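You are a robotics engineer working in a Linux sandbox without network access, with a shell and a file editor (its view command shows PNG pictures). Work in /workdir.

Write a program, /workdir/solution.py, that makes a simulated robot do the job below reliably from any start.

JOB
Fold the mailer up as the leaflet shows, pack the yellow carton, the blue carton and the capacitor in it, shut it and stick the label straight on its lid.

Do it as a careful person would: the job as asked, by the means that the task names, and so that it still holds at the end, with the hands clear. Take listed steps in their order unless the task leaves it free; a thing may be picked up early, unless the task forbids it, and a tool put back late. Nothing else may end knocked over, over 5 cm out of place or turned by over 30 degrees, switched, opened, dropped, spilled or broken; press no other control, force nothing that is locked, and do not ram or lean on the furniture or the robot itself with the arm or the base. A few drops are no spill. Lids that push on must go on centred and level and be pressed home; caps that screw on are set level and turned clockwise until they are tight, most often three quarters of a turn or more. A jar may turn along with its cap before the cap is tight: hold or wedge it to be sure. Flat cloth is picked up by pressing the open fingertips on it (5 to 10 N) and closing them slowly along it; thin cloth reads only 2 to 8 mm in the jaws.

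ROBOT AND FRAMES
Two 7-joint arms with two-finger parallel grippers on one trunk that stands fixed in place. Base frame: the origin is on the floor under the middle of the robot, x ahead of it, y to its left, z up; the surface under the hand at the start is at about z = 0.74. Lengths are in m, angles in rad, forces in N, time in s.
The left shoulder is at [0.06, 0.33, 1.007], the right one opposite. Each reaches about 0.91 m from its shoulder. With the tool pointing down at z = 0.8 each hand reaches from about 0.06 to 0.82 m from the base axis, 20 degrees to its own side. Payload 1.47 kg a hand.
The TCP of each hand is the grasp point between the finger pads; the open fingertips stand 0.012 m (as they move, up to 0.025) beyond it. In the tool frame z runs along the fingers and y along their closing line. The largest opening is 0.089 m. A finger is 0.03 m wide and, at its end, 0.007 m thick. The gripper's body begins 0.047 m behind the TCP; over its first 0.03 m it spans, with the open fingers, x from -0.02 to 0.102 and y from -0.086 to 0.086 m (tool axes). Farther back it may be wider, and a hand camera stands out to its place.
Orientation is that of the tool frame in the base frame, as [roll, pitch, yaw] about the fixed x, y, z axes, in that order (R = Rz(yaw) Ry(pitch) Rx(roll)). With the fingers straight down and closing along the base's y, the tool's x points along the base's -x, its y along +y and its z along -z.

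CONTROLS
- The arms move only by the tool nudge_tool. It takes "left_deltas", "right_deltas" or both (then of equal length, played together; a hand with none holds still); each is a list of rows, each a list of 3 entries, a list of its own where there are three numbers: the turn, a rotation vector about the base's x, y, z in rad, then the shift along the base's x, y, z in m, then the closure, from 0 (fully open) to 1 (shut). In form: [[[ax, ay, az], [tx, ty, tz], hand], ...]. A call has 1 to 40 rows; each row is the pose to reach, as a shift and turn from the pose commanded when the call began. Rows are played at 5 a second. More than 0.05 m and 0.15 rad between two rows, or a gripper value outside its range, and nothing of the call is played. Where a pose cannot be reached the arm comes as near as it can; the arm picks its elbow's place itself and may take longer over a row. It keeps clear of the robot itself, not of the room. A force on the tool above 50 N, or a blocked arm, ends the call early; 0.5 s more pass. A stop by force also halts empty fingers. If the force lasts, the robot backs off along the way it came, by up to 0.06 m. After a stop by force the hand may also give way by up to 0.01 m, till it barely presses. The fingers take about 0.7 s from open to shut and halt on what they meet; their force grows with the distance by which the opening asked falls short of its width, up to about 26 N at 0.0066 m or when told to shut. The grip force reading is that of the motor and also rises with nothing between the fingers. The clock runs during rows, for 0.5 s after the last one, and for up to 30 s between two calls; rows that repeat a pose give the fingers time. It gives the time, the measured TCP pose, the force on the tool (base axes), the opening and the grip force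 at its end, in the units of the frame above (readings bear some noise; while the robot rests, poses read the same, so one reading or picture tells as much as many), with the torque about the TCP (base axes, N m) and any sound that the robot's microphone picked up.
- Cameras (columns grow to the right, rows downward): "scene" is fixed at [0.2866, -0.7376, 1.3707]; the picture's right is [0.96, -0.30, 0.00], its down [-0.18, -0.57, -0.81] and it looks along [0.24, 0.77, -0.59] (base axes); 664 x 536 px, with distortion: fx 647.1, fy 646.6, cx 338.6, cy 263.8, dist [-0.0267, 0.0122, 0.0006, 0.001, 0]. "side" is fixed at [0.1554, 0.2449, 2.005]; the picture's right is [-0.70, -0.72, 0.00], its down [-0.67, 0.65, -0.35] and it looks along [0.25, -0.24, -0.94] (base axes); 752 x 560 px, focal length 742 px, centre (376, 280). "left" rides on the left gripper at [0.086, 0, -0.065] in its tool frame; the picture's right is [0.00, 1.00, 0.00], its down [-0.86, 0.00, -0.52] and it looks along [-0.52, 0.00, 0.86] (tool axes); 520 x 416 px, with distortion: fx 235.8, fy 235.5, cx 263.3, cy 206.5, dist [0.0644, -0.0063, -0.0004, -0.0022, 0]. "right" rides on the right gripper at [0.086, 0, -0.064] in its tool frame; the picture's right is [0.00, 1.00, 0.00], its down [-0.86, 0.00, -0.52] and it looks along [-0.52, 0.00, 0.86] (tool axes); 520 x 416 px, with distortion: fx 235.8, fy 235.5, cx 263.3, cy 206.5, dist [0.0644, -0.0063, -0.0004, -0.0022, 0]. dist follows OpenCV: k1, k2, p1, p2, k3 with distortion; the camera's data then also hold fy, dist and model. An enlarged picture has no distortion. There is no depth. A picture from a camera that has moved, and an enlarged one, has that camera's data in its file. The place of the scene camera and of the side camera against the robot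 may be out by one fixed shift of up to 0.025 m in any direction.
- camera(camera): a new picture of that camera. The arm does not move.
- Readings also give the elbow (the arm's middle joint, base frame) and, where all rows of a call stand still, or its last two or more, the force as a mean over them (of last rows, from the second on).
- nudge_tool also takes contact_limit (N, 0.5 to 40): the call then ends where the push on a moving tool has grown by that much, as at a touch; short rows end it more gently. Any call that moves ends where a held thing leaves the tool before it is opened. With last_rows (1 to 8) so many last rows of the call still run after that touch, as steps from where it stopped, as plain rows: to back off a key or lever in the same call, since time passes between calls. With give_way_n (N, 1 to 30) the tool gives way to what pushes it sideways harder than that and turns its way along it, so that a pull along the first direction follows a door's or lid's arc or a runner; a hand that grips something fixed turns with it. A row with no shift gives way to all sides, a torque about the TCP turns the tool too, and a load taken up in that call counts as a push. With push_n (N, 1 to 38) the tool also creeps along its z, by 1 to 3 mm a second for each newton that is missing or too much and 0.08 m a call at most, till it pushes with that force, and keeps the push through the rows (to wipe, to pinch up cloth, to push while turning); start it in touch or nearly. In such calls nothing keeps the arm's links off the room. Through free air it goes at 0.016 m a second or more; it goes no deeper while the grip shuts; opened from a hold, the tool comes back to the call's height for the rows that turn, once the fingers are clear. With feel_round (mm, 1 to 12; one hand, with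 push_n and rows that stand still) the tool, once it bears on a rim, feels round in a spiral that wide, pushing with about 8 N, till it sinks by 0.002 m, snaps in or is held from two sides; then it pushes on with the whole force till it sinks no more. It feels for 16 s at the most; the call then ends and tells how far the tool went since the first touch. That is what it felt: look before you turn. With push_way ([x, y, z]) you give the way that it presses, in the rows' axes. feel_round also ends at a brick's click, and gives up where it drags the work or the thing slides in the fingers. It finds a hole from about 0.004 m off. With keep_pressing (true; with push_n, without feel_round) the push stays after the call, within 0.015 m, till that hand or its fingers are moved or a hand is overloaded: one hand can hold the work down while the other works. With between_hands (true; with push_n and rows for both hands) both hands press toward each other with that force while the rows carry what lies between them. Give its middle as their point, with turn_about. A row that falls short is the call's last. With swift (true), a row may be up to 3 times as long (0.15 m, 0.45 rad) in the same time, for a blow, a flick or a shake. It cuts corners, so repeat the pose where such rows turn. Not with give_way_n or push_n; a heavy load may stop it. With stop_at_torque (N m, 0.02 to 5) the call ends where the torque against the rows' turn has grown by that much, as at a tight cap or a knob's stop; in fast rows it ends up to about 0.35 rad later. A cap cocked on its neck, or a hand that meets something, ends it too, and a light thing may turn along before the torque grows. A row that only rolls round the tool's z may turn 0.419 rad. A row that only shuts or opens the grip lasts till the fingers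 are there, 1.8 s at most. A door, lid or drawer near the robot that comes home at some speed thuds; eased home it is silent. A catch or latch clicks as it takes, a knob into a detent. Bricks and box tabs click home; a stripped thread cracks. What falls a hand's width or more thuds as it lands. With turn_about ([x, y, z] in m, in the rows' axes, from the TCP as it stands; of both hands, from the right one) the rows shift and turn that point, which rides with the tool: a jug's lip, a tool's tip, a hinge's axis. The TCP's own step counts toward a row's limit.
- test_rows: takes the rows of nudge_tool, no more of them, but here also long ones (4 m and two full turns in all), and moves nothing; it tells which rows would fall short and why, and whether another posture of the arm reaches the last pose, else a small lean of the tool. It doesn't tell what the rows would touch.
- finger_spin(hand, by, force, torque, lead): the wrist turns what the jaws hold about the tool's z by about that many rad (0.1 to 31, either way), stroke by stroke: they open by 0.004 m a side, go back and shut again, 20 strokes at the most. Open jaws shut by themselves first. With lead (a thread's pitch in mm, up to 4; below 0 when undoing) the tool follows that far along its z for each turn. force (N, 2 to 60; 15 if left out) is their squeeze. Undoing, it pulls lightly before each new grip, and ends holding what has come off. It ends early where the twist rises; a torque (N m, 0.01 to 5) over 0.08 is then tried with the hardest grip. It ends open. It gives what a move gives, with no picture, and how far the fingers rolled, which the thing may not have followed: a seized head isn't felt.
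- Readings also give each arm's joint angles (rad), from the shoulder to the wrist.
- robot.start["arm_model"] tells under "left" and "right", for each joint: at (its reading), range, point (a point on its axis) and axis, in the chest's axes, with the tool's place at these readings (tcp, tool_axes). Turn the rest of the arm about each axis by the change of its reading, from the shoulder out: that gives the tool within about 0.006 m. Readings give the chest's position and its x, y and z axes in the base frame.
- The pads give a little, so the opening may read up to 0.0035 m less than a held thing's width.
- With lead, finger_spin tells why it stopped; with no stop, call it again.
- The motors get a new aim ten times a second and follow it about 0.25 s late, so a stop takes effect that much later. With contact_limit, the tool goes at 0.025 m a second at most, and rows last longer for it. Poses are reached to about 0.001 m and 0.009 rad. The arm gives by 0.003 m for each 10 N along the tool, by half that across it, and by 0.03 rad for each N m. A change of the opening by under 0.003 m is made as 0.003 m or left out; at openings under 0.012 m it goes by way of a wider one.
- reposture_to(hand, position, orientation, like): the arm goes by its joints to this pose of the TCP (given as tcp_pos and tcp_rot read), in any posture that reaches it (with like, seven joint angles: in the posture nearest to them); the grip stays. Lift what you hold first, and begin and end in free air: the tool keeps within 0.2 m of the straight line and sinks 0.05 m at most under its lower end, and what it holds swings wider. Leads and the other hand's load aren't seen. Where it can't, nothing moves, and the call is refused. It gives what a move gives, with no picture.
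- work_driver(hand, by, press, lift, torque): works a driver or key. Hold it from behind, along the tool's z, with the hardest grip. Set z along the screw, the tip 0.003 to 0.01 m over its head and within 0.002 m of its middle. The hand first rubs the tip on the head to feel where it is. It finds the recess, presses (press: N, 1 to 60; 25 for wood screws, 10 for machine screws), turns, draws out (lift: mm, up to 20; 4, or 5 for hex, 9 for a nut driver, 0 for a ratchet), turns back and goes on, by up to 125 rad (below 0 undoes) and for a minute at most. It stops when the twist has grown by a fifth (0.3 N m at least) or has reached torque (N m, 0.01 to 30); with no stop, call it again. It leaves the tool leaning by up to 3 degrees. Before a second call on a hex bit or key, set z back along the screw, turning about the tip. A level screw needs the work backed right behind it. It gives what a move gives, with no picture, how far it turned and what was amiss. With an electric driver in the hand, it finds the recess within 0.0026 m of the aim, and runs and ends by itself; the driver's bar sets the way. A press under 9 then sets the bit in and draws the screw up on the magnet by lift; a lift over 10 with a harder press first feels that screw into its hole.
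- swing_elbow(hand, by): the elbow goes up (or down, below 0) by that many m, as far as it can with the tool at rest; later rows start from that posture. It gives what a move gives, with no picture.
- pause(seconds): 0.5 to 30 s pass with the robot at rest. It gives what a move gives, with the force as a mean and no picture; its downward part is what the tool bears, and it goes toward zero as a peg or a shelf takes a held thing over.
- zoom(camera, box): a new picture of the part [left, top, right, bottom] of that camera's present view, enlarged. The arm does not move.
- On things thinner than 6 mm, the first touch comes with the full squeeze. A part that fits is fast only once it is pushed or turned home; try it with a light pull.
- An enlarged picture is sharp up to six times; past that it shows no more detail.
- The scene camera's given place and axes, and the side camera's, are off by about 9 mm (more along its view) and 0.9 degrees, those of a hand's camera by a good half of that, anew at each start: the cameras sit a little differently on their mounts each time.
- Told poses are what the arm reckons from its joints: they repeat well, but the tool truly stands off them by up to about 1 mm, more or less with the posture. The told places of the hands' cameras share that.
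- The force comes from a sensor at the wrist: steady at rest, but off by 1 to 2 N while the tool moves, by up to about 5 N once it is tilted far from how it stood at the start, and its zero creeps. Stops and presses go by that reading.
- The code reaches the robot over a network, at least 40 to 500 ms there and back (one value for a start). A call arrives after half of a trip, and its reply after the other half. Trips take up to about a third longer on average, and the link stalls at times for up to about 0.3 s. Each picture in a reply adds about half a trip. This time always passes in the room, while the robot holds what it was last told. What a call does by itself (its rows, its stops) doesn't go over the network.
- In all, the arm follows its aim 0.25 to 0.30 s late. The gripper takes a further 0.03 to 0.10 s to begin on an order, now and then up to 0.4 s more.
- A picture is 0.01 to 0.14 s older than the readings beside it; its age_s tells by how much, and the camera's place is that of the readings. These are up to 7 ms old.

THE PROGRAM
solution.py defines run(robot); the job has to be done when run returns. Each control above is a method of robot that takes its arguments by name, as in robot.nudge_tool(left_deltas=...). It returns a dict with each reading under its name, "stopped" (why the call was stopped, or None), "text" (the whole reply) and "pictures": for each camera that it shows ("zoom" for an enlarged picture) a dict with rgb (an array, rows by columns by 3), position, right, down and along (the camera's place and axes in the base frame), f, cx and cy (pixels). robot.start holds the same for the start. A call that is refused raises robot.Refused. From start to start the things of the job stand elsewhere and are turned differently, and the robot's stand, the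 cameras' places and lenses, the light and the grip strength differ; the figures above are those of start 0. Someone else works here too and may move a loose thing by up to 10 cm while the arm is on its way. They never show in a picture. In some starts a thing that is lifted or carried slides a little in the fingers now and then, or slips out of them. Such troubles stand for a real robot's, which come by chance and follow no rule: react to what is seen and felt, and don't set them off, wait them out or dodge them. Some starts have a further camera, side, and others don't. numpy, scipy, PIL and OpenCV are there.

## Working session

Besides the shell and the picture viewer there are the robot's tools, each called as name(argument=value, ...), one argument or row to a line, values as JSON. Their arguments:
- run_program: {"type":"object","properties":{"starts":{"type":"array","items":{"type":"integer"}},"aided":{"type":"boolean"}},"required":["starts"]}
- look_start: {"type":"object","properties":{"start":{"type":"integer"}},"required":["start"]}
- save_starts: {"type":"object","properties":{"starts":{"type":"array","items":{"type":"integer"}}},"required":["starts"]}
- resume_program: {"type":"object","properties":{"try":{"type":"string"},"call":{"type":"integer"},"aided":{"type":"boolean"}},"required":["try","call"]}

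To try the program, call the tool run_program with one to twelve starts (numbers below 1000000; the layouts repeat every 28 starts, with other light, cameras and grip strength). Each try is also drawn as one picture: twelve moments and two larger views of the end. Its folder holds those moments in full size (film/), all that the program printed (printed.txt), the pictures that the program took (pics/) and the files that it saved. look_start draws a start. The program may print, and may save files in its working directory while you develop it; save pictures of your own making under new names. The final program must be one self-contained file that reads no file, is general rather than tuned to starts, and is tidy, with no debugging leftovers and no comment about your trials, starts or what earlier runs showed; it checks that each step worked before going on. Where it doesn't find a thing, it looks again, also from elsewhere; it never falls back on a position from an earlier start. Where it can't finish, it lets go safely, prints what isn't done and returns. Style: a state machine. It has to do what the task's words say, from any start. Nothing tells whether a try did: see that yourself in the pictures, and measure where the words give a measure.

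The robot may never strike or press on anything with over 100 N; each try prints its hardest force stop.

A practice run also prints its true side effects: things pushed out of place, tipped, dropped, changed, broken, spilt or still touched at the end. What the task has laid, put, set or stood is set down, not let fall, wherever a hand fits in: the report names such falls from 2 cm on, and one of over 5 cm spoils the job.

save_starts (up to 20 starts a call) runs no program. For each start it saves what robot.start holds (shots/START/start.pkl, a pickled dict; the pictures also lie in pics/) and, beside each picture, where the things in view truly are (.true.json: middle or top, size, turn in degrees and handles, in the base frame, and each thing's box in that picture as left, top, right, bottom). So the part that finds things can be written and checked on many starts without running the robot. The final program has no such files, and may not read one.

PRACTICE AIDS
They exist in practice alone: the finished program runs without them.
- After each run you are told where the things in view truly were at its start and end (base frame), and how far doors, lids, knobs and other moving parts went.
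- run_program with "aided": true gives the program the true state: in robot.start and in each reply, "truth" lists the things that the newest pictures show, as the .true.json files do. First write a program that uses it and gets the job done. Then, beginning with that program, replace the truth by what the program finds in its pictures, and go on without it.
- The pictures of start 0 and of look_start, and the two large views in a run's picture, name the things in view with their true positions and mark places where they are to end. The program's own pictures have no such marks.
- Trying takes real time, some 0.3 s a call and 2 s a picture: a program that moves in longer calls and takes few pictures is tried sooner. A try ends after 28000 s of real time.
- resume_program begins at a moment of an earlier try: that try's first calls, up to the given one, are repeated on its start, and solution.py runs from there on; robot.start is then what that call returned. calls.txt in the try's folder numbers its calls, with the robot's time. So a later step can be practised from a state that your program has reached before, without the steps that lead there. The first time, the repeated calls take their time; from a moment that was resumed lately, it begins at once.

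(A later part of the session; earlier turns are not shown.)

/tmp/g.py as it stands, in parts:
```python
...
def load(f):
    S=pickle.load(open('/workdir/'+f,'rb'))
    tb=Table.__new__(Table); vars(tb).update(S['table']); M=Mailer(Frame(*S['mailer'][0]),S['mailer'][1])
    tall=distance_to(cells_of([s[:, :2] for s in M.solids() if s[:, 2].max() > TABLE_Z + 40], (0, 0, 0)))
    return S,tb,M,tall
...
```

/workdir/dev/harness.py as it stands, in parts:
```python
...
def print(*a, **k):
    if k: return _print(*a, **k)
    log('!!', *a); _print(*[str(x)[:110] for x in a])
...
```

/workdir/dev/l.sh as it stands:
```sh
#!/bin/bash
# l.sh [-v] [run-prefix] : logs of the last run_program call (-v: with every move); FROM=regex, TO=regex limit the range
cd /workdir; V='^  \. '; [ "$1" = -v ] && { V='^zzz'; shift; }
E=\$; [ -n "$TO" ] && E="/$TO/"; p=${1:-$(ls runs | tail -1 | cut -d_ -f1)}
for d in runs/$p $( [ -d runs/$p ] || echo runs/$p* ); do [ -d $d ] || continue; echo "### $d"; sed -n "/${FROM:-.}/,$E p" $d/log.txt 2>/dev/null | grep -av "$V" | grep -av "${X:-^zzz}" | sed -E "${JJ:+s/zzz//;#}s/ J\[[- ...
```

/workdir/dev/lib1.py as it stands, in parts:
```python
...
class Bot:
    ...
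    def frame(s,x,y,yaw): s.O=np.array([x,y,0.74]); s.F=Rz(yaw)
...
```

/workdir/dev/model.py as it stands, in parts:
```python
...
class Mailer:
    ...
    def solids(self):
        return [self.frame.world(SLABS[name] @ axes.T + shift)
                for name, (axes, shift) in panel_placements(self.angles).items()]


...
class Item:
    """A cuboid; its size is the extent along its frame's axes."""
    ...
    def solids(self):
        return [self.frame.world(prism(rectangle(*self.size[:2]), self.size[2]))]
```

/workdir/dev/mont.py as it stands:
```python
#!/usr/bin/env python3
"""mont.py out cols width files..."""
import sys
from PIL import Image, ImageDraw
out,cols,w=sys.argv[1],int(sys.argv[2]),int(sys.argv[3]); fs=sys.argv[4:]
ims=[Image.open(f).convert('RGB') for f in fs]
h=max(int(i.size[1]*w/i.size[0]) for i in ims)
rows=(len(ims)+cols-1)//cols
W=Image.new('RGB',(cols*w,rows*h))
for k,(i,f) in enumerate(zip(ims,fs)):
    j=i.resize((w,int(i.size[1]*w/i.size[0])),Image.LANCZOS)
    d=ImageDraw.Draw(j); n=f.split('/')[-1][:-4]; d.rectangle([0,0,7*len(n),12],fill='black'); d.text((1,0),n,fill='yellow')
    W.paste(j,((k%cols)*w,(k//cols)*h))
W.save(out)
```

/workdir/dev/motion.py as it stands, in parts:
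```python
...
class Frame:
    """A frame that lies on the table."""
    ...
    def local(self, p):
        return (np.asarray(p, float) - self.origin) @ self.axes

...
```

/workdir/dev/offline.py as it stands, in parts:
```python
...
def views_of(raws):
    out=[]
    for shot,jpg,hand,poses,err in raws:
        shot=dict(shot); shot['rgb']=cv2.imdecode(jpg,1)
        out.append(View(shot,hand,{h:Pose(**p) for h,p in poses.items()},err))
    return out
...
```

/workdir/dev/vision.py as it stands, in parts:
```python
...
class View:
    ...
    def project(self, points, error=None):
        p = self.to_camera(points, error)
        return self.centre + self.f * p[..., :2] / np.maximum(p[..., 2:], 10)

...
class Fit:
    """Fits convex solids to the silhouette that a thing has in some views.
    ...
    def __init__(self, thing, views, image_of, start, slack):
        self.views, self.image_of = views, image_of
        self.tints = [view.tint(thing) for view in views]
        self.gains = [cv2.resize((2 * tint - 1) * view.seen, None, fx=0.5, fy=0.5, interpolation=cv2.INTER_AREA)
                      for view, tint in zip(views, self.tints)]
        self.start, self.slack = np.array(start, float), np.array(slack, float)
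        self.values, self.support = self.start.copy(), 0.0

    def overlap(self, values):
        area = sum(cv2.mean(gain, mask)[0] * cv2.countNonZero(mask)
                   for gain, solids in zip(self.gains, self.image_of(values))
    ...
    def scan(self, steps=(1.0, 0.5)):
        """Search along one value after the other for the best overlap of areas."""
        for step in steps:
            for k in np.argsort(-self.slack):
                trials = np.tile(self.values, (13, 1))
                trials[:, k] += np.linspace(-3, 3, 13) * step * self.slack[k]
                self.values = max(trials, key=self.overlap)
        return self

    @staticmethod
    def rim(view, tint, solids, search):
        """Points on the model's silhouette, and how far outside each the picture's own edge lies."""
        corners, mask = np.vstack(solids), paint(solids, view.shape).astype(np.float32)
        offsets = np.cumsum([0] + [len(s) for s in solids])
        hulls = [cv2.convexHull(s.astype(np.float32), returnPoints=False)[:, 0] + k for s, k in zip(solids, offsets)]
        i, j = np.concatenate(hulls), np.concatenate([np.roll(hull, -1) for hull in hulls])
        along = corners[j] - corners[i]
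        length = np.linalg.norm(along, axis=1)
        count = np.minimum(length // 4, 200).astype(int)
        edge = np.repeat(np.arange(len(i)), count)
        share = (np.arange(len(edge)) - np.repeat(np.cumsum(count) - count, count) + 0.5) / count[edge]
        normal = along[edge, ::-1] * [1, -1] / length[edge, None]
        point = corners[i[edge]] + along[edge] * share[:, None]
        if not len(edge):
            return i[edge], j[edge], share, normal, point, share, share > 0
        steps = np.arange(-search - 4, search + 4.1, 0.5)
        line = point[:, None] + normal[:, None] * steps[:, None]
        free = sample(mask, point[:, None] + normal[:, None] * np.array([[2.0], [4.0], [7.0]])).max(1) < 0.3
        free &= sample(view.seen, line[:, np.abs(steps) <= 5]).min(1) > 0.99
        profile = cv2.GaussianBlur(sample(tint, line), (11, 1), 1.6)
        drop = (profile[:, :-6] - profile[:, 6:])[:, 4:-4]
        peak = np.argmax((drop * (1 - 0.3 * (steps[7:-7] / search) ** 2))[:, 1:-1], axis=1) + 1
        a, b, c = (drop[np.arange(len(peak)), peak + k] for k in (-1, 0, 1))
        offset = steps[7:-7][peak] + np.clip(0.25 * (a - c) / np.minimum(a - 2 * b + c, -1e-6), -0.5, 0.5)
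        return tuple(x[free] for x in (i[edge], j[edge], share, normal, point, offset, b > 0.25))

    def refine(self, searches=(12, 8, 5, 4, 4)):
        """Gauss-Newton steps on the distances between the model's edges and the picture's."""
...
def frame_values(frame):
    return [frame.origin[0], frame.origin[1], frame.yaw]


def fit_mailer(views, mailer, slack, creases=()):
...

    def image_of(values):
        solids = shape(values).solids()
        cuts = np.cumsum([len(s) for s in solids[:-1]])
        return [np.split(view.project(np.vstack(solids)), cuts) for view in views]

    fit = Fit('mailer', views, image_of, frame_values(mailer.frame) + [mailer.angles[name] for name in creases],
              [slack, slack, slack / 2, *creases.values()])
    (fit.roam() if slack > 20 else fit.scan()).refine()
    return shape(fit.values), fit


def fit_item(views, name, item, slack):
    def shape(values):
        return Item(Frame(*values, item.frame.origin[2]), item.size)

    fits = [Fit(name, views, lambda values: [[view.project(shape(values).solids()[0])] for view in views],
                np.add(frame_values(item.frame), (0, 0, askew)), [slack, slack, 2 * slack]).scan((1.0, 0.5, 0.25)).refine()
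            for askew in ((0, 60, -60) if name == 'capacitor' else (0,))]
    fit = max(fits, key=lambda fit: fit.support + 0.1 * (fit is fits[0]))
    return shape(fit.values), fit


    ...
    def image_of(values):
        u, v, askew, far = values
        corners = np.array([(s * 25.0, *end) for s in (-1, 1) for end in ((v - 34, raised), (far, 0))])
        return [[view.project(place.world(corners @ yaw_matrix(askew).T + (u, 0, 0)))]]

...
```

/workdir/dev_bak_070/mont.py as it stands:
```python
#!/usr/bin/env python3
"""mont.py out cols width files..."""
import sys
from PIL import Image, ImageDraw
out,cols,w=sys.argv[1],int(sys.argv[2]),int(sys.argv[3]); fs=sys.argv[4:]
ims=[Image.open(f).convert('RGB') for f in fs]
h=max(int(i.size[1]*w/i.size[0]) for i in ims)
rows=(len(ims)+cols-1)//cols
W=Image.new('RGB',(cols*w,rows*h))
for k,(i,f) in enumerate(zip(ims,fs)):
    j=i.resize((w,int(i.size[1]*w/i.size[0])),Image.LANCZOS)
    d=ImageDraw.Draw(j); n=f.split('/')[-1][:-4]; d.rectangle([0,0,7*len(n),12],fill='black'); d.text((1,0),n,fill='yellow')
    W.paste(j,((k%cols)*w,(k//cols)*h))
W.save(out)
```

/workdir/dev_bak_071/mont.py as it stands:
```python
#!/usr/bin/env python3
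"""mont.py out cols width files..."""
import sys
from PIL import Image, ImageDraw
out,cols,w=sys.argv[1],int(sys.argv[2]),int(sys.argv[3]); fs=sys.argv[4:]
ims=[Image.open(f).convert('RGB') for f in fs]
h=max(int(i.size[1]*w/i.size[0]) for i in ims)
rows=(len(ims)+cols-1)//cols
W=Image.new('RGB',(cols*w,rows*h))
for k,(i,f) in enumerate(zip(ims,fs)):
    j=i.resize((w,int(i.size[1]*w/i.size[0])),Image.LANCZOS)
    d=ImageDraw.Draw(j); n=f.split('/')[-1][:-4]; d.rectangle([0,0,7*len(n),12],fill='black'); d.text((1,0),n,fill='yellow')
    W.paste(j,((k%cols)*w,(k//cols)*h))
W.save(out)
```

View /workdir/v/show.png

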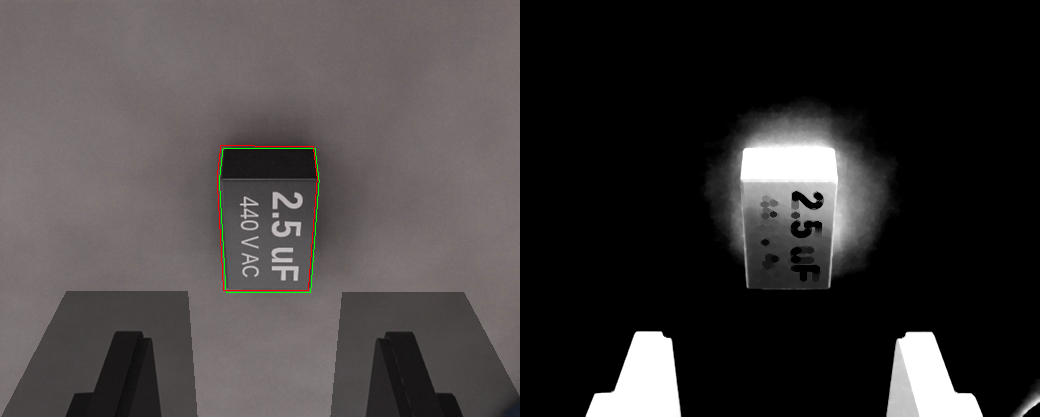

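```bash
cd /workdir; cat dev/regress.py; cat dev/offline.py; cat dev/harness.py
```

```text
"""regress.py item|mailer RUNGLOB : refit the dumped pictures with the present code"""
exec(open('/workdir/dev/offline.py').read().split("if __name__")[0])
import glob
NAMES = {'front wall': 'front', 'back wall': 'back', 'tuck flap': 'tuck', 'outer wall': 'outer', 'wall top': 'top', 'inner wall': 'inner', 'lid wing': 'wing'}
def true_name(n):
    n = n[7:]
    for k, v in NAMES.items(): n = n.replace(k, v)
    return n
kind=sys.argv[1]; rows=[]
for f in sorted(sum((glob.glob('/workdir/runs/%s*/d*_%s.pkl'%(p,kind)) for p in sys.argv[2:]),[])):
    D=pickle.load(open(f,'rb')); n=D.get('name','mailer')
    if n not in D['T'] or 'views' not in D: continue
    t=D['T'][n]; T=Frame(1000*t['centre'][0],1000*t['centre'][1],t['yaw']); V=views_of(D['views']); extra=''
    if kind=='item':
        seen,fit=fit_item(V,n,Item(Frame(*D['frame']),D['size']),D['slack']); m=90 if n[0]=='b' else 180
    else:
        if D['slack']>20: continue
        seen,fit=fit_mailer(V,Mailer(Frame(*D['frame']),D['angles']),D['slack'],D['creases']); m=360
        A={true_name(k):x['now'] for k,x in D['T'].items() if 'now' in x}
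        extra=' '.join('%s=%.0f/%.0f'%(k,seen.angles[k],A[k]) for k in D['creases'] if k in A and D['creases'][k]>10 and abs(seen.angles[k]-A[k])>7)
    e=np.r_[T.local(seen.frame.origin)[:2],(seen.frame.yaw-T.yaw+m/2)%m-m/2]
    rows.append((n,len(V),fit.support,*np.abs(e)))
    if np.abs(e).max()>3 or extra or (fit.support<.6 and len(V)<3): print(f[14:],n,len(V),'sup %.2f'%fit.support,e.round(1),extra)
for n in set(r[0] for r in rows):
    a=np.array([r[2:] for r in rows if r[0]==n and r[1]<3]); print(n,len(a),'median',np.median(a,0).round(2))
import sys,pickle,time
sys.path.insert(0,'/workdir')
import os; os.chdir('/tmp')
exec(''.join(open('/workdir/dev/%s.py'%f).read() for f in ('motion','model','vision','plan','folds','job')))
def views_of(raws):
    out=[]
    for shot,jpg,hand,poses,err in raws:
        shot=dict(shot); shot['rgb']=cv2.imdecode(jpg,1)
        out.append(View(shot,hand,{h:Pose(**p) for h,p in poses.items()},err))
    return out
if __name__=='__main__':
    D=pickle.load(open('/workdir/runs/057_start0/d0233_mailer.pkl','rb'))
    V=views_of(D['views']); t=time.time()
    m,fit=fit_mailer(V,Mailer(Frame(*D['frame']),D['angles']),30.,D['creases'])
    print(frame_values(m.frame),D['T']['mailer']['centre'],D['T']['mailer']['yaw'],fit.support,m.angles['lid'],time.time()-t)
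    S=pickle.load(open('/workdir/runs/057_start0/state_capacitor_215.pkl','rb'))
    tb=Table.__new__(Table); vars(tb).update(S['table']); M=Mailer(Frame(*S['mailer'][0]),S['mailer'][1])
    tall=distance_to(cells_of([s[:, :2] for s in M.solids() if s[:, 2].max() > TABLE_Z + 40], (0, 0, 0)))
    it=Item(Frame(*S['items']['capacitor'][0]),S['items']['capacitor'][1])
    c,p,ok=tb.grasp('left',it,[],tall,True); print(c,M.frame.local(p.at),p.spin-M.frame.yaw,p.lean,ok)
    t=time.time(); W=tb.carry_way('left',p,M.frame.pose((-175,-15,30),-90),tall); print(time.time()-t)
    for w in W: print(M.frame.local(w.at).round(),round(w.spin-M.frame.yaw),lookup(tall,spread(np.r_[w.at[:2],w.spin],hand_outline(10,30))).min().round())


# ================================================================ development harness (not part of the final program)
import pickle, time, os, sys, traceback
from PIL import Image
LOG = open('log.txt', 'w')
def fmt(x):
    if isinstance(x, np.ndarray): return '[' + ','.join('%.1f' % v for v in x.ravel()).replace('.0', '') + ']'
    return '%.2f' % x if isinstance(x, (float, np.floating)) else str(x)
def log(*a): print(*map(fmt, a), file=LOG, flush=True)
_print = print
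def print(*a, **k):
    if k: return _print(*a, **k)
    log('!!', *a); _print(*[str(x)[:110] for x in a])
NAMES = {'front wall': 'front', 'back wall': 'back', 'tuck flap': 'tuck', 'outer wall': 'outer', 'wall top': 'top', 'inner wall': 'inner', 'lid wing': 'wing'}
def true_name(n):
    n = n[7:]
    for k, v in NAMES.items(): n = n.replace(k, v)
    return n
def short(n): return n.replace('left ', 'L').replace('right ', 'R').replace('front ear', 'fe').replace('back ear', 'be').replace('front', 'F').replace('back', 'B').replace('outer', 'out').replace('inner', 'in').replace('wing', 'w')
class Proxy:
    def __init__(s, robot): s._r = robot; s.calls = 0; s.T = {}; s.fresh = {}; s.time = 0; s.shots = []; s.take(robot.start)
    def take(s, z):
        s.time = z.get('time', s.time); s.fresh = {t['name']: t for t in z.get('truth', [])}; s.T.update(s.fresh)
    def __getattr__(s, k):
        f = getattr(s._r, k)
        if k in ('start', 'Refused'): return f
        def g(**kw):
            s.calls += 1; z = s.last = f(**kw); s.take(z); return z
        return g
G = {}
def true_frame(n):
    t = G['r'].T.get(n)
    return t and Frame(1000 * t['centre'][0], 1000 * t['centre'][1], t['yaw'])
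def true_angles(T): return {true_name(n): t['now'] for n, t in T.items() if 'now' in t}
def off(F, n, m=360):
    t = true_frame(n)
    return np.r_[t.local(F.origin)[:2], (F.yaw - t.yaw + m / 2) % m - m / 2] if t else ''
def dump(tag, obj):
    G['n'] = G.get('n', 0) + 1
    pickle.dump(obj, open('d%04d_%s.pkl' % (G['r'].calls, tag), 'wb'))
_shoot = Eyes.shoot
def shoot(self, hand, solids=None, margin=30.0):
    r = G['r']; zoom = r._r.zoom; got = {}
    v = _shoot(self, hand, solids, margin)
    return v
_init = View.__init__
def vinit(self, shot, hand, poses, error):
    self.raw = ({k: shot[k] for k in ('position', 'right', 'down', 'along', 'f', 'cx', 'cy')}, cv2.imencode('.jpg', shot['rgb'], [1, 97])[1], hand, {h: vars(p) for h, p in poses.items()})
    _init(self, shot, hand, poses, error)
View.__init__ = vinit
def raw(views): return [(*v.raw, v.error) for v in views]
_fm = fit_mailer
def fit_mailer(views, mailer, slack, creases=()):
    t0 = time.process_time(); seen, fit = _fm(views, mailer, slack, creases); T = G['r'].T; A = true_angles(T)
    dump('mailer', dict(views=raw(views), frame=frame_values(mailer.frame), angles=mailer.angles, slack=slack, creases=creases, T=T))
    show = [n for n in creases if creases[n] > 5 or abs(seen.angles[n] - A.get(n, seen.angles[n])) > 5]
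    log('  look', G['r'].calls, ''.join(v.hand[0] for v in views), 'sup', fit.support, 'err', off(seen.frame, 'mailer'), *['%s=%.0f/%.0f' % (short(n), seen.angles[n], A.get(n, np.nan)) for n in show], 'moved', np.r_[mailer.frame.local(seen.frame.origin)[:2], wrap(seen.frame.yaw - mailer.frame.yaw)])
    return seen, fit
_fi = fit_item
def fit_item(views, name, item, slack):
    seen, fit = _fi(views, name, item, slack)
    dump('item', dict(views=raw(views), name=name, frame=frame_values(item.frame) + [item.frame.origin[2]], size=item.size, slack=slack, T=G['r'].T))
    log('  item', G['r'].calls, name[:4], 'sup', fit.support, 'err', off(seen.frame, name, 90 if name[0] == 'b' else 180))
    return seen, fit
_fl = fit_laid_label
def fit_laid_label(view, place, raised):
    fit = _fl(view, place, raised); t = true_frame('label')
    dump('laid', dict(views=raw([view]), frame=frame_values(place) + [place.origin[2]], raised=raised, T=G['r'].T))
    log('  laid', G['r'].calls, 'sup', fit.support, fit.values, 'true', np.r_[place.local(t.origin)[:2], wrap(t.yaw - place.yaw)] if t else '')
    return fit
_cal = calibrate
def calibrate(views, mailer):
    b, E, fit = _cal(views, mailer); dump('survey', dict(views=raw(views), T=G['r'].T)); log('  cal sup', fit.support, 'err', off(b.frame, 'mailer'), *E.values())
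    return b, E, fit
_att = Arms.attempt
def attempt(self, paths, *a, **k):
    out = _att(self, paths, *a, **k); r = self.reply; job = G['job']
    F = job.mailer.frame if job.mailer else job.place
    notes = [l[:170] for l in r['text'].split('\n') if 'heard' in l]
    where = [f.name for f in traceback.extract_stack() if f.name not in ('attempt', 'move', 'run', 'enter', 'enter2', '<module>', 'travel', 'approach', '<lambda>')][-1]
    line = [G['r'].calls, 't%.0f' % r['time'], where]
    for h in HANDS:
        if h in paths or h in self.bearing:
            line += [h[0], F.local(self.measured(h).about(self.aim[h].point).at), self.force(h) @ F.axes, 'g%.1f' % self.gap(h), 'J' + fmt(np.round(np.degrees(r[h + '_joint angles'])))]
    A = true_angles(G['r'].fresh); last = G.setdefault('A', {})
    ch = {n: v for n, v in A.items() if abs(v - last.get(n, 0)) >= 2}; last.update(ch)
    line += ['|'] + ['%s=%.0f' % (short(n), v) for n, v in ch.items()]
    if 'mailer' in G['r'].fresh:
        e = -off(F, 'mailer')
        if np.abs(e).max() > 1.5: line += ['M', e]
    if 'label' in G['r'].fresh and 'label' in where:
        t = G['r'].fresh['label']; line += ['LAB', F.local(1000 * np.array(t['centre'])), 'yaw%.0f' % (t['yaw'] - F.yaw), 'tilt', t.get('tilt')]
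    bad = out[0] or any('short' in n for n in notes)
    log('  *' if bad else '  .', *line, (out[0] or '').replace('out of reach, approached as far as the arm can','').replace('; the commanded pose is now the measured one','')[:150], *notes)
    return out
Arms.attempt = attempt
_rp = Arms.reposture
def reposture(self, hand, pose, elbow=0):
    q0 = self.reply[hand + '_joint angles']; t0 = G['r'].time; _rp(self, hand, pose, elbow)
    log('  . repo', G['r'].calls, hand[0], elbow, np.round(np.degrees(q0)), np.round(np.degrees(self.reply[hand + '_joint angles'])), '%.1fs' % (G['r'].time - t0))
Arms.reposture = reposture
_ms = Arms.misses
def misses(self, hand, poses):
    n = _ms(self, hand, poses); t = G['r'].last['text']
    where = [f.name for f in traceback.extract_stack() if f.name not in ('misses', 'approach')][-1]
    if n or 'every' not in t: log('  reach', G['r'].calls, where, n, t.replace('\n', ' ').replace('(1 is at the shoulder)', '').replace('would fall short', '')[:200])
    return n
Arms.misses = misses
def pack_state(job):
    P = lambda p: vars(p)
    FV = lambda f: [*frame_values(f), f.origin[2]]
    return dict(aim={h: P(p) for h, p in job.arms.aim.items()}, bearing=job.arms.bearing, reply={k: v for k, v in job.arms.reply.items() if k != 'pictures'},
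                eyes=(job.eyes.errors, job.eyes.mounts), place=FV(job.place), mailer=job.mailer and (FV(job.mailer.frame), job.mailer.angles), table=job.table and vars(job.table),
                label=job.label and (FV(job.label.frame), job.label.size), items={n: (FV(i.frame), i.size) for n, i in job.items.items()}, hold=job.hold, calls=G['r'].calls, T=G['r'].T,
                extra={k: v for k, v in vars(job).items() if isinstance(v, (bool, int, float, str, set, list))})
def unpack_state(S, robot):
    job = Job.__new__(Job); job.robot = robot; job.working = (); job.unsure = False; job.aside = {}; vars(job).update(S['extra'])
    a = job.arms = Arms.__new__(Arms); a.robot = robot; a.reply = S['reply']; a.bearing = S['bearing']; a.clicks = 0; a.aim = {h: Pose(**p) for h, p in S['aim'].items()}
    e = job.eyes = Eyes.__new__(Eyes); e.robot = robot; e.arms = a; e.errors, e.mounts = S['eyes']
    job.place = Frame(*S['place']); job.mailer = S['mailer'] and Mailer(Frame(*S['mailer'][0]), S['mailer'][1]); job.hold = S['hold']
    job.table = None
    if S['table']: job.table = Table.__new__(Table); vars(job.table).update(S['table'])
    job.label = S['label'] and Item(Frame(*S['label'][0]), S['label'][1]); job.items = {n: Item(Frame(*f), z) for n, (f, z) in S['items'].items()}
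    robot.calls = S['calls']; robot.T = {**S['T'], **robot.T}
    return job
class Halt(BaseException): pass
_enter = Job.enter
def enter2(self, state):
    pickle.dump(pack_state(self), open('state_%s_%d.pkl' % (state.replace(' ', '_'), G['r'].calls), 'wb'))
    log('==', state, 'call', G['r'].calls, 't%.0f' % G['r'].time, 'real%.0f' % (time.time() - G['t0']), 'J', *[np.round(np.degrees(self.arms.reply[h + '_joint angles'])) for h in HANDS], *(['place', np.array(frame_values(self.place)), 'edge', self.table.edge] if state == 'align' else []))
    if state == STOP: raise Halt
    _enter(self, state)
Job.enter = enter2
_wd = Job.withdraw
def withdraw(self):
    G['fails'] = G.get('fails', 0) + 1
    if G['fails'] > MAXFAIL: raise Halt
    _wd(self)
Job.withdraw = withdraw
def run(robot):
    r = G['r'] = Proxy(robot); G['t0'] = time.time()
    job = G['job'] = unpack_state(pickle.loads(RESUME), r) if RESUME else Job(r)
    try: job.run(FIRST)
    except Halt: pass
    except Exception: log(traceback.format_exc()); _print(traceback.format_exc()[-500:])
    log('== end call', r.calls, 't%.0f' % r.time, 'real%.0f' % (time.time() - G['t0']))
```

```bash
cd /workdir; python3 dev/regress.py item 078 073 2>&1 | grep -c . ; python3 dev/regress.py item 078 073 2>&1 | grep -v 'start60' | grep capac | head -30
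python3 - <<'E'
import re
p='/workdir/dev/vision.py'; s=open(p).read()
s=s.replace("""        self.views, self.image_of = views, image_of
""","""        self.views, self.image_of = views, image_of
        self.least_step = 0.11 if thing == 'capacitor' else 0.25
""")
s=s.replace("""    @staticmethod
    def rim(view, tint, solids, search):""","""    def rim(self, view, tint, solids, search):""")
s=s.replace("b > 0.25))","b > self.least_step))")
open(p,'w').write(s)
E
echo AFTER; python3 dev/regress.py item 078 073 2>&1 | grep capac | head -30
```

```text
108
073_start41/d0278_item.pkl capacitor 1 sup 0.76 [0.6 3.1 1.3] 
073_start41/d0287_item.pkl capacitor 1 sup 0.65 [ 1.8  1.7 -3.5] 
073_start44/d0013_item.pkl capacitor 4 sup 0.00 [  6.1   5.  -50. ] 
073_start44/d0275_item.pkl capacitor 1 sup 0.44 [ 0.7 -2.4 -6. ] 
073_start48/d0018_item.pkl capacitor 1 sup 0.59 [ 0.9  0.3 -0.5] 
073_start51/d0328_item.pkl capacitor 1 sup 0.59 [-1.3  0.2 -0.3] 
073_start51/d0341_item.pkl capacitor 1 sup 0.74 [ 0.  -0.8 -3.4] 
073_start51/d0350_item.pkl capacitor 1 sup 0.83 [-0.3 -0.9 -3.5] 
073_start53/d0307_item.pkl capacitor 1 sup 0.72 [-0.5 -3.3 -0.8] 
073_start53/d0316_item.pkl capacitor 1 sup 0.80 [-0.4 -3.2 -0.8] 
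073_start55/d0040_item.pkl capacitor 1 sup 0.49 [-3.3 -1.4  0.1] 
073_start55/d0370_item.pkl capacitor 1 sup 0.37 [ 0.8 -0.  -0.4] 
078_start57/d0285_item.pkl capacitor 1 sup 0.48 [ 0.8 -2.4 -0.5] 
078_start64/d0347_item.pkl capacitor 1 sup 0.86 [-1.1  0.5 -3.2] 
078_start65/d0365_item.pkl capacitor 1 sup 0.41 [-0.6 -0.8  0.1] 
078_start67/d0353_item.pkl capacitor 1 sup 0.74 [-1.3 -3.  -2.5] 
078_start67/d0362_item.pkl capacitor 1 sup 0.72 [-1.4 -3.1 -2.3] 
078_start70/d0013_item.pkl capacitor 4 sup 0.00 [ -2.1  -5.9 -27.9] 
078_start70/d0265_item.pkl capacitor 1 sup 0.58 [-1.2  0.1 -0.4] 
078_start70/d0277_item.pkl capacitor 1 sup 0.43 [-0.6 -0.4  0.1] 
078_start71/d0328_item.pkl capacitor 1 sup 0.00 [ -0.2 -68.3   0. ] 
078_start74/d0371_item.pkl capacitor 1 sup 0.48 [ 0.1 -1.5  0.2] 
078_start74/d0375_item.pkl capacitor 1 sup 0.55 [ 0.6 -1.4  0.4] 
078_start74/d0388_item.pkl capacitor 1 sup 0.74 [-0.6 -1.8 -3.1] 
078_start77/d0040_item.pkl capacitor 1 sup 0.50 [2.6 0.8 0.3] 
078_start77/d0293_item.pkl capacitor 1 sup 0.56 [ 0.  -1.6 -0.2] 
capacitor 153 median [0.65 0.44 1.1  0.34]
AFTER
073_start41/d0278_item.pkl capacitor 1 sup 0.76 [0.6 3.1 1.2] 
073_start41/d0287_item.pkl capacitor 1 sup 0.63 [1.5 3.1 1.8] 
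073_start44/d0013_item.pkl capacitor 4 sup 0.00 [  3.3  -0.1 -31.8] 
073_start44/d0275_item.pkl capacitor 1 sup 0.30 [  3.4  -9.  -20.2] 
073_start44/d0287_item.pkl capacitor 1 sup 0.52 [ 3.8 -0.9 -0.4] 
073_start51/d0350_item.pkl capacitor 1 sup 0.83 [-0.4 -0.9 -3.6] 
073_start53/d0307_item.pkl capacitor 1 sup 0.72 [-0.5 -3.3 -0.8] 
073_start53/d0316_item.pkl capacitor 1 sup 0.83 [-0.5 -3.2 -1. ] 
078_start57/d0276_item.pkl capacitor 1 sup 0.54 [ 0.8 -2.2 -1.3] 
078_start57/d0285_item.pkl capacitor 1 sup 0.48 [ 0.8 -2.4 -0.5] 
078_start60/d0287_item.pkl capacitor 1 sup 0.33 [-12.5   0.7   0.1] 
078_start60/d0297_item.pkl capacitor 1 sup 0.35 [-12.3   0.7  -0.6] 
078_start60/d0333_item.pkl capacitor 1 sup 0.33 [-13.6   0.7  -0.2] 
078_start60/d0353_item.pkl capacitor 1 sup 0.32 [-12.6   0.7  -0.3] 
078_start60/d0378_item.pkl capacitor 2 sup 0.73 [ 0.1  3.  -0.6] 
078_start60/d0409_item.pkl capacitor 1 sup 0.55 [-1.3 -0.3 -3.7] 
078_start60/d0455_item.pkl capacitor 1 sup 0.31 [-12.7   0.7  -0.8] 
078_start60/d0501_item.pkl capacitor 1 sup 0.32 [-12.1   0.9  -0.1] 
078_start64/d0347_item.pkl capacitor 1 sup 0.86 [-1.1  0.4 -3.3] 
078_start67/d0362_item.pkl capacitor 1 sup 0.72 [-1.4 -3.1 -2.2] 
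078_start70/d0013_item.pkl capacitor 4 sup 0.00 [-3.5  0.5 -5.7] 
078_start70/d0277_item.pkl capacitor 1 sup 0.17 [-7.5  6.3 18.2] 
078_start71/d0328_item.pkl capacitor 1 sup 0.00 [ -0.2 -68.3   0. ] 
078_start77/d0293_item.pkl capacitor 1 sup 0.56 [ 0.  -1.6 -0.2] 
capacitor 153 median [0.81 0.72 1.03 0.34]
```

```bash
cd /workdir; i=0; for f in 078_start60/d0287 073_start44/d0275 078_start70/d0277 078_start57/d0285; do python3 dev/show.py runs/${f}_item.pkl t | cut -c1-60; cp v/show.png v/s$i.png; i=$((i+1)); done; python3 dev/mont.py v/m.png 2 800 v/s0.png v/s1.png v/s2.png v/s3.png
```

```text
[578.  228.6  19.1] 0.325 {'name': 'capacitor', 'centre': [0
[766.7 177.3 122.8] 0.29914529914529914 {'name': 'capacitor'
[758.5 413.8 151.2] 0.171875 {'name': 'capacitor', 'centre':
[ 5.126e+02 -4.000e-01 -5.500e+00] 0.48148148148148145 {'nam
```

View /workdir/v/m.png

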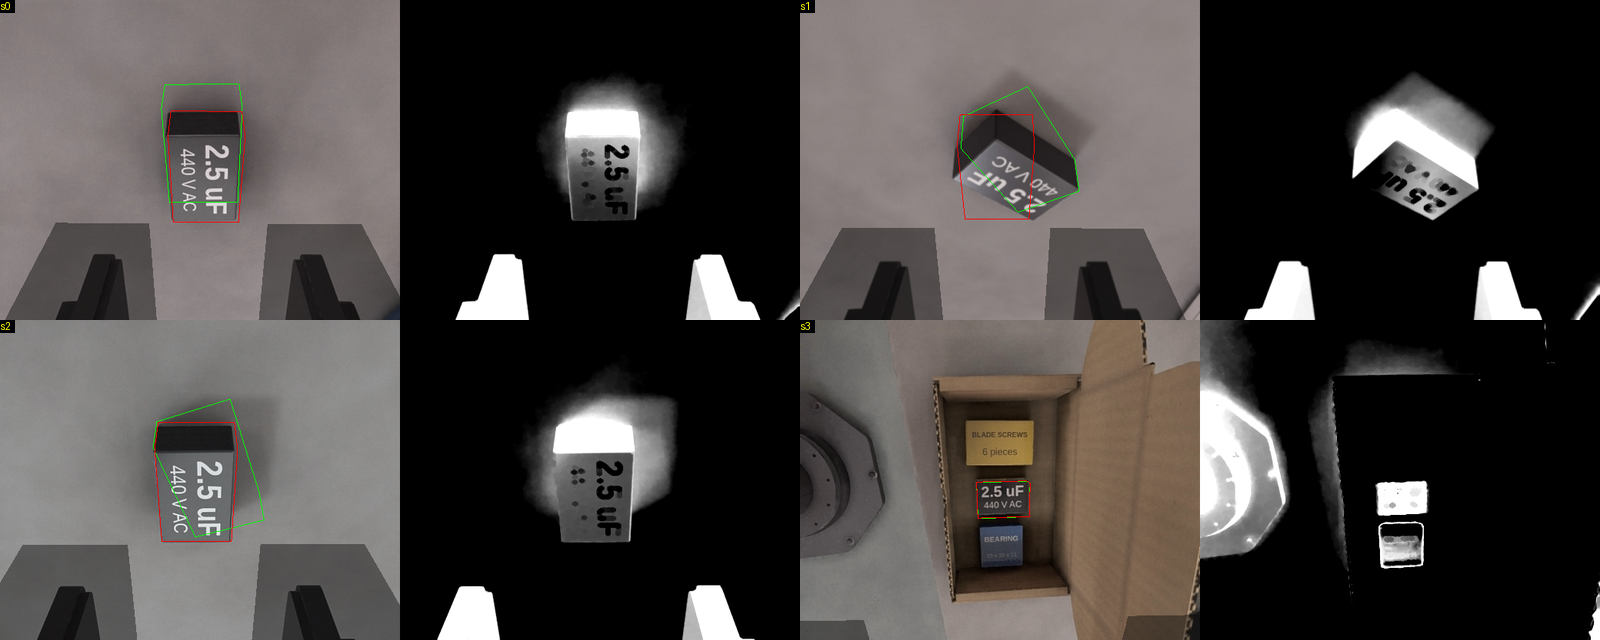

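```bash
cd /workdir; cat > /tmp/cap.py <<'E'
exec(open('/workdir/dev/offline.py').read().split("if __name__")[0])
import glob
from multiprocessing import Pool
files=[]
for f in sorted(sum((glob.glob('/workdir/runs/%s*/d*_item.pkl'%p) for p in ('070','071','073','078')),[])):
    D=pickle.load(open(f,'rb'))
    if D['name']=='capacitor' and 'capacitor' in D['T']:
        if 'start60' in f and int(f.split('/d')[-1][:4])>340: continue
        files.append(f)
def variant(V,item,slack,mode):
    def shape(values): return Item(Frame(*values,item.frame.origin[2]),item.size)
    fits=[]
    for askew in (0,60,-60):
      for hp in mode['hp']:
        fit=Fit('capacitor',V,lambda values:[[v.project(shape(values).solids()[0])] for v in V],np.add(frame_values(item.frame),(0,0,askew)),[slack,slack,2*slack])
        fit.least_step=mode['step']
        if hp=='none':
            if askew: continue
        else:
            if hp:
                fit.gains=[cv2.resize((hp[0]*(t-cv2.GaussianBlur(t,(0,0),hp[1]))+hp[2]*(2*t-1))*v.seen,None,fx=.5,fy=.5,interpolation=cv2.INTER_AREA) for v,t in zip(V,fit.tints)]
            fit.scan((1.0,0.5,0.25))
        fit.refine(); fit.bonus=0.1*(askew==0); fits.append(fit)
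    fit=max(fits,key=lambda f:f.support+f.bonus)
    return shape(fit.values),fit
MODES=eval(sys.argv[1])
def one(f):
    D=pickle.load(open(f,'rb')); t=D['T']['capacitor']; T=Frame(1000*t['centre'][0],1000*t['centre'][1],t['yaw']); V=views_of(D['views']); out=[]
    for m in MODES:
        seen,fit=variant(V,Item(Frame(*D['frame']),D['size']),D['slack'],m)
        e=np.r_[T.local(seen.frame.origin)[:2],(seen.frame.yaw-T.yaw+90)%180-90]
        out.append((len(V),fit.support,np.hypot(*e[:2]),abs(e[2])))
    return out
cv2.setNumThreads(1)
R=np.array(Pool(8).map(one,files))
for k,m in enumerate(MODES):
    r=R[:,k]; bad=(r[:,2]>4.5)|(r[:,3]>6); s=r[:,0]==1
    print(m,'single n',s.sum(),'bad',(bad&s).sum(),'bad&sup>.35',(bad&s&(r[:,1]>.35)).sum(),'good sup pct',np.percentile(r[s&~bad,1],[0,3,10,50]).round(2),'| multi bad',(bad&~s).sum(),'/',(~s).sum())
    print('   ',[(files[i][14:-9],*r[i,1:].round(2).tolist()) for i in np.nonzero(bad&s)[0]][:6])
E
nproc; OMP_NUM_THREADS=1 python3 /tmp/cap.py "[dict(step=.25,hp=[0]),dict(step=.11,hp=[0,'none']),dict(step=.15,hp=[0,'none']),dict(step=.15,hp=[(8,8,.3)]),dict(step=.15,hp=[0,'none',(8,8,.3)]),dict(step=.15,hp=[0,'none',(10,5,.1)])]"
```

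```text
2
{'step': 0.25, 'hp': [0]} single n 161 bad 5 bad&sup>.35 1 good sup pct [0.29 0.33 0.49 0.84] | multi bad 5 / 69
    [('070_start7/d0055', 0.0, 98.63, 3.62), ('071_start15/d0031', 0.0, 77.94, 1.24), ('071_start21/d0268', 0.26, 54.51, 2.91), ('073_start44/d0275', 0.44, 2.5, 6.01), ('078_start71/d0328', 0.0, 68.27, 0.02)]
{'step': 0.11, 'hp': [0, 'none']} single n 161 bad 5 bad&sup>.35 0 good sup pct [0.48 0.61 0.71 0.9 ] | multi bad 4 / 69
    [('070_start7/d0055', 0.0, 98.63, 3.62), ('071_start15/d0031', 0.0, 77.94, 1.24), ('071_start21/d0268', 0.26, 54.51, 2.91), ('073_start44/d0275', 0.3, 9.63, 20.15), ('078_start71/d0328', 0.0, 68.27, 0.02)]
{'step': 0.15, 'hp': [0, 'none']} single n 161 bad 5 bad&sup>.35 0 good sup pct [0.48 0.57 0.63 0.9 ] | multi bad 4 / 69
    [('070_start7/d0055', 0.0, 98.63, 3.62), ('071_start15/d0031', 0.0, 77.94, 1.24), ('071_start21/d0268', 0.26, 54.51, 2.91), ('073_start44/d0275', 0.31, 6.76, 16.56), ('078_start71/d0328', 0.0, 68.27, 0.02)]
{'step': 0.15, 'hp': [(8, 8, 0.3)]} single n 161 bad 4 bad&sup>.35 0 good sup pct [0.35 0.57 0.63 0.89] | multi bad 4 / 69
    [('070_start7/d0055', 0.0, 98.63, 3.62), ('071_start15/d0031', 0.0, 77.94, 1.24), ('071_start21/d0268', 0.27, 54.33, 2.78), ('078_start71/d0328', 0.0, 68.27, 0.02)]
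{'step': 0.15, 'hp': [0, 'none', (8, 8, 0.3)]} single n 161 bad 4 bad&sup>.35 0 good sup pct [0.48 0.58 0.63 0.89] | multi bad 4 / 69
    [('070_start7/d0055', 0.0, 98.63, 3.62), ('071_start15/d0031', 0.0, 77.94, 1.24), ('071_start21/d0268', 0.27, 54.33, 2.78), ('078_start71/d0328', 0.0, 68.27, 0.02)]
{'step': 0.15, 'hp': [0, 'none', (10, 5, 0.1)]} single n 161 bad 4 bad&sup>.35 0 good sup pct [0.48 0.57 0.63 0.89] | multi bad 4 / 69
    [('070_start7/d0055', 0.0, 98.63, 3.62), ('071_start15/d0031', 0.0, 77.94, 1.24), ('071_start21/d0268', 0.27, 54.49, 2.84), ('078_start71/d0328', 0.0, 68.27, 0.02)]
```

```bash
cd /workdir; python3 - <<'E'
p='/workdir/dev/vision.py'; s=open(p).read()
s=s.replace("""        self.least_step = 0.11 if thing == 'capacitor' else 0.25
        self.tints = [view.tint(thing) for view in views]
        self.gains = [cv2.resize((2 * tint - 1) * view.seen, None, fx=0.5, fy=0.5, interpolation=cv2.INTER_AREA)
                      for view, tint in zip(views, self.tints)]
""","""        self.tints = [view.tint(thing) for view in views]
        gains, self.least_step = [2 * tint - 1 for tint in self.tints], 0.25
        if thing == 'capacitor':
            # It may be hardly darker than its own shadow: the sharp outline tells the two apart.
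            gains, self.least_step = [4.3 * gain - 4 * cv2.GaussianBlur(gain, (0, 0), 8) for gain in gains], 0.15
        self.gains = [cv2.resize(gain * view.seen, None, fx=0.5, fy=0.5, interpolation=cv2.INTER_AREA)
                      for view, gain in zip(views, gains)]
""")
old=s[s.index("    fits = [Fit(name, views, lambda values"):s.index("def fit_laid_label")]
new='''    def image_of(values):
        return [[view.project(shape(values).solids()[0])] for view in views]

    def fit_from(askew, steps=(1.0, 0.5, 0.25)):
        start = np.add(frame_values(item.frame), (0, 0, askew))
        return Fit(name, views, image_of, start, [slack, slack, 2 * slack]).scan(steps).refine()

    fits = [fit_from(0)] + ([fit_from(0, ()), fit_from(60), fit_from(-60)] if name == 'capacitor' else [])
    fit = max(fits, key=lambda fit: fit.support + 0.1 * (fit in fits[:2]))
    return shape(fit.values), fit


'''
s=s.replace(old,new)
open(p,'w').write(s)
E
python3 dev/regress.py item 078 073 2>&1 | grep capac | head -30
cat dev/folds.py | sed -n 135,170p; dev/l.sh -v runs/078_start67 | grep -n -i -A12 'above 50\|50 N' | cut -c1-260 | head -40
```

```text
073_start41/d0278_item.pkl capacitor 1 sup 0.78 [0.6 3.1 1.4] 
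073_start41/d0287_item.pkl capacitor 1 sup 0.63 [1.4 3.1 1.7] 
073_start44/d0013_item.pkl capacitor 4 sup 0.00 [  3.4  -0.5 -31.3] 
073_start51/d0350_item.pkl capacitor 1 sup 0.83 [-0.4 -0.9 -3.6] 
073_start53/d0316_item.pkl capacitor 1 sup 0.81 [-0.4 -3.2 -0.8] 
078_start57/d0285_item.pkl capacitor 1 sup 0.48 [ 0.8 -2.4 -0.5] 
078_start60/d0307_item.pkl capacitor 1 sup 0.59 [-1.4  0.3 -0.2] 
078_start60/d0317_item.pkl capacitor 1 sup 0.58 [-1.2  0.7  0. ] 
078_start60/d0363_item.pkl capacitor 1 sup 0.53 [ 0.3  0.9 -0.1] 
078_start60/d0378_item.pkl capacitor 2 sup 0.73 [ 0.1  3.  -0.6] 
078_start60/d0465_item.pkl capacitor 1 sup 0.59 [-1.3  1.1 -0.4] 
078_start60/d0531_item.pkl capacitor 1 sup 0.58 [-0.7  0.5 -0.3] 
078_start60/d0577_item.pkl capacitor 1 sup 0.58 [-0.9  0.7 -0.6] 
078_start64/d0347_item.pkl capacitor 1 sup 0.86 [-1.1  0.4 -3.3] 
078_start65/d0378_item.pkl capacitor 1 sup 0.82 [-0.1  1.5  3.3] 
078_start67/d0362_item.pkl capacitor 1 sup 0.72 [-1.4 -3.1 -2.2] 
078_start70/d0013_item.pkl capacitor 4 sup 0.00 [-3.3  0.2 -3.8] 
078_start70/d0265_item.pkl capacitor 1 sup 0.35 [-0.6 -0.3 -1.1] 
078_start70/d0277_item.pkl capacitor 1 sup 0.56 [-0.6 -0.5  0.2] 
078_start71/d0328_item.pkl capacitor 1 sup 0.00 [ -0.2 -68.3   0. ] 
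078_start74/d0371_item.pkl capacitor 1 sup 0.59 [ 0.2 -1.5  0.3] 
capacitor 153 median [0.77 0.66 1.02 0.33]
    s, name = SIDES[side], side + ' wing'
    lean = s * np.interp(angle, [45, 100, 160], [35, 28, 20]), np.interp(angle, [20, 100, 160], [0, -15, -28])
    box = box.folded({name: angle, 'lid': box.angles['lid'] + np.interp(angle, [0, 90, 160], [6, 0, -8])})
    return touching(box, name, (s * (WING_U + 33), 145.4), FACING[side], lean)


def tuck_pose(box, lid, tuck, gap):
    """The left hand's fingers on both sides of the tuck flap."""
    at = box.folded({'lid': lid, 'tuck': tuck}).place('tuck', (-30, 235.2, CARD / 2))
    return box.frame.pose(at, OUTWARD['left'], (0, 1 - lid - tuck), gap)


def vee_pose(box, lid, tuck, reach, gap=None):
    """The left hand's near fingertip on the tuck flap, `reach` from its crease, and the far one on the lid."""
    box = box.folded({'lid': lid, 'tuck': tuck})
    near = box.place('tuck', (-38, 210.2 + reach, 0)) + [0, 7 * (lid + tuck < 91), 0]
    lean = max(0.0, lid + tuck / 2 - 90)
    across, normal = np.array([0, cos(lean), sin(lean)]), box.inward('lid')
    if gap is None:
        gap = min(FULL_GAP, (box.place('lid', (-38, 110.4, 0)) - near) @ normal / (across @ normal))
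    return box.frame.pose(near + across * gap / 2 - 2 * UP, OUTWARD['left'], (0, -lean), gap)


def shutting_pose(box, lid, reach, gap=FULL_GAP):
    """The left hand's far fingertip on the lid, `reach` from its crease."""
    at = box.folded({'lid': lid}).place('lid', (-38, 110.4 + reach, 0))
    return box.frame.pose(at - [0, gap / 2, 2], OUTWARD['left'], (0, 0), gap)


def label_pose(frame, pitch, v, z, gap):
    """The right hand's fingers one above the other, pointing along a label at this frame; v and z are the lower tip's."""
    return frame.pose((0, v + sin(pitch) * gap / 2, z + cos(pitch) * gap / 2), 180, (0, pitch - 90), gap)
```

```bash
cd /workdir; for s in 64 67; do grep -a -B3 -A2 -i 'force on the tool\|above 50\|overload' runs/078_start$s/log.txt | cut -c1-330 | head -14; echo; done; grep -a '^!!' runs/078_start64/log.txt runs/078_start67/log.txt | cut -c1-200
```

```text
  . 25 t34 put_down l [-347.8,-120.1,39.9] [0,0.2,-0.3] g36.0 J[-17,8,10,136,-5,46,-10] | 
  . 26 t36 rise l [-347.5,-120.5,239.9] [0,0.2,-0.1] g36.0 J[-16,-8,9,118,-1,80,-14] | 
  . 27 t42 drag l [-181.4,-20.5,5.5] [-0.1,0.3,0] g0.0 J[-26,38,43,109,-31,56,109] r [97.8,167.6,5.3] [1,-0.6,0.7] g0.0 J[-1,58,31,78,-45,32,113] | 
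  * 28 t46 drag l [-184.2,-76.5,3.9] [0.7,-0,2.1] g0.0 J[-27,34,43,116,-27,58,109] r [86.5,123.7,4.3] [1.3,-0.9,1.5] g0.0 J[0,52,30,87,-43,32,116] | M [-2.6,-39.5,1.3] stopped in row 15 (left hand): the force on the tool passed its limit at 50 N (the readings are from after the stop)
  . 29 t48 drag l [-185.5,-73.4,37.5] [0.2,0.2,-0.2] g0.0 J[-28,30,45,115,-23,61,107] r [87.3,122.7,37.5] [0.7,-0.3,0.2] g0.0 J[-1,49,33,87,-40,36,113] | M [-2.6,-39.5,1.3] 
  . 30 t50 drag l [-185.4,-74.2,153.2] [0.2,0.3,-0.3] g0.0 J[-33,18,52,109,-13,76,100] r [88.7,123.1,152.7] [0.6,-0.6,0.4] g0.0 J[-5,40,40,84,-33,47,108] | M [-2.6,-39.5,1.3] 

  . 47 t98 put_down l [87.8,-387.3,40.4] [0.1,0,0.1] g52.0 J[-21,66,15,42,-14,84,-2] | M [-1.3,-1.6,0] 
  . 48 t100 rise l [160.2,-316.8,240.8] [-0,-0.4,0.2] g52.0 J[-29,30,19,71,-10,91,-1] | M [-1.3,-1.6,0] 
  . 49 t106 drag l [-49.2,-84.7,5.5] [-0.1,-0.6,0.5] g0.0 J[-13,47,34,92,-35,44,115] r [-104.5,77.7,5.9] [0.1,0.6,-0.2] g0.0 J[-1,54,40,88,-49,39,116] | M [-1.3,-1.6,0] 
  * 50 t110 drag l [-19.2,-105.7,3] [0.6,-0.3,1.1] g0.0 J[-17,46,34,94,-32,48,109] r [-109.3,37.6,4.7] [1,0.3,0.9] g0.0 J[3,57,36,84,-52,32,120] | M [4.7,-18.3,8] stopped in row 14 (right hand): the force on the tool passed its limit at 50 N (the readings are from after the stop)
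  . 51 t112 drag l [-19.9,-104.8,37.9] [0.1,-0.4,0.2] g0.0 J[-17,42,35,93,-30,51,109] r [-107.2,43.1,36.9] [0.7,0.5,-0.9] g0.0 J[2,53,39,85,-49,36,117] | M [4.7,-18.3,8] 
  . 52 t114 drag l [-19.8,-105.5,153] [-0,-0.4,0.4] g0.0 J[-19,34,40,87,-24,65,105] r [-106.8,42.7,153.8] [0.2,0.5,-0.5] g0.0 J[-2,44,47,82,-42,48,112] | M [4.7,-18.3,8] 

runs/078_start64/log.txt:!! yellow: stopped in row 9 (left hand): the held thing left the tool; the commanded pose is now the measured one
runs/078_start64/log.txt:!! blue: stopped in row 13 (left hand): the held thing left the tool; the commanded pose is now the measured one
runs/078_start64/log.txt:!! The mailer is folded, packed, shut and labelled.
runs/078_start67/log.txt:!! stick: no posture of the arm reaches the label's places
runs/078_start67/log.txt:!! stick: no posture of the arm reaches the label's places
runs/078_start67/log.txt:!! stick: no posture of the arm reaches the label's places
runs/078_start67/log.txt:!! stick: no posture of the arm reaches the label's places
runs/078_start67/log.txt:!! stick: no posture of the arm reaches the label's places
runs/078_start67/log.txt:!! stick: no posture of the arm reaches the label's places
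```

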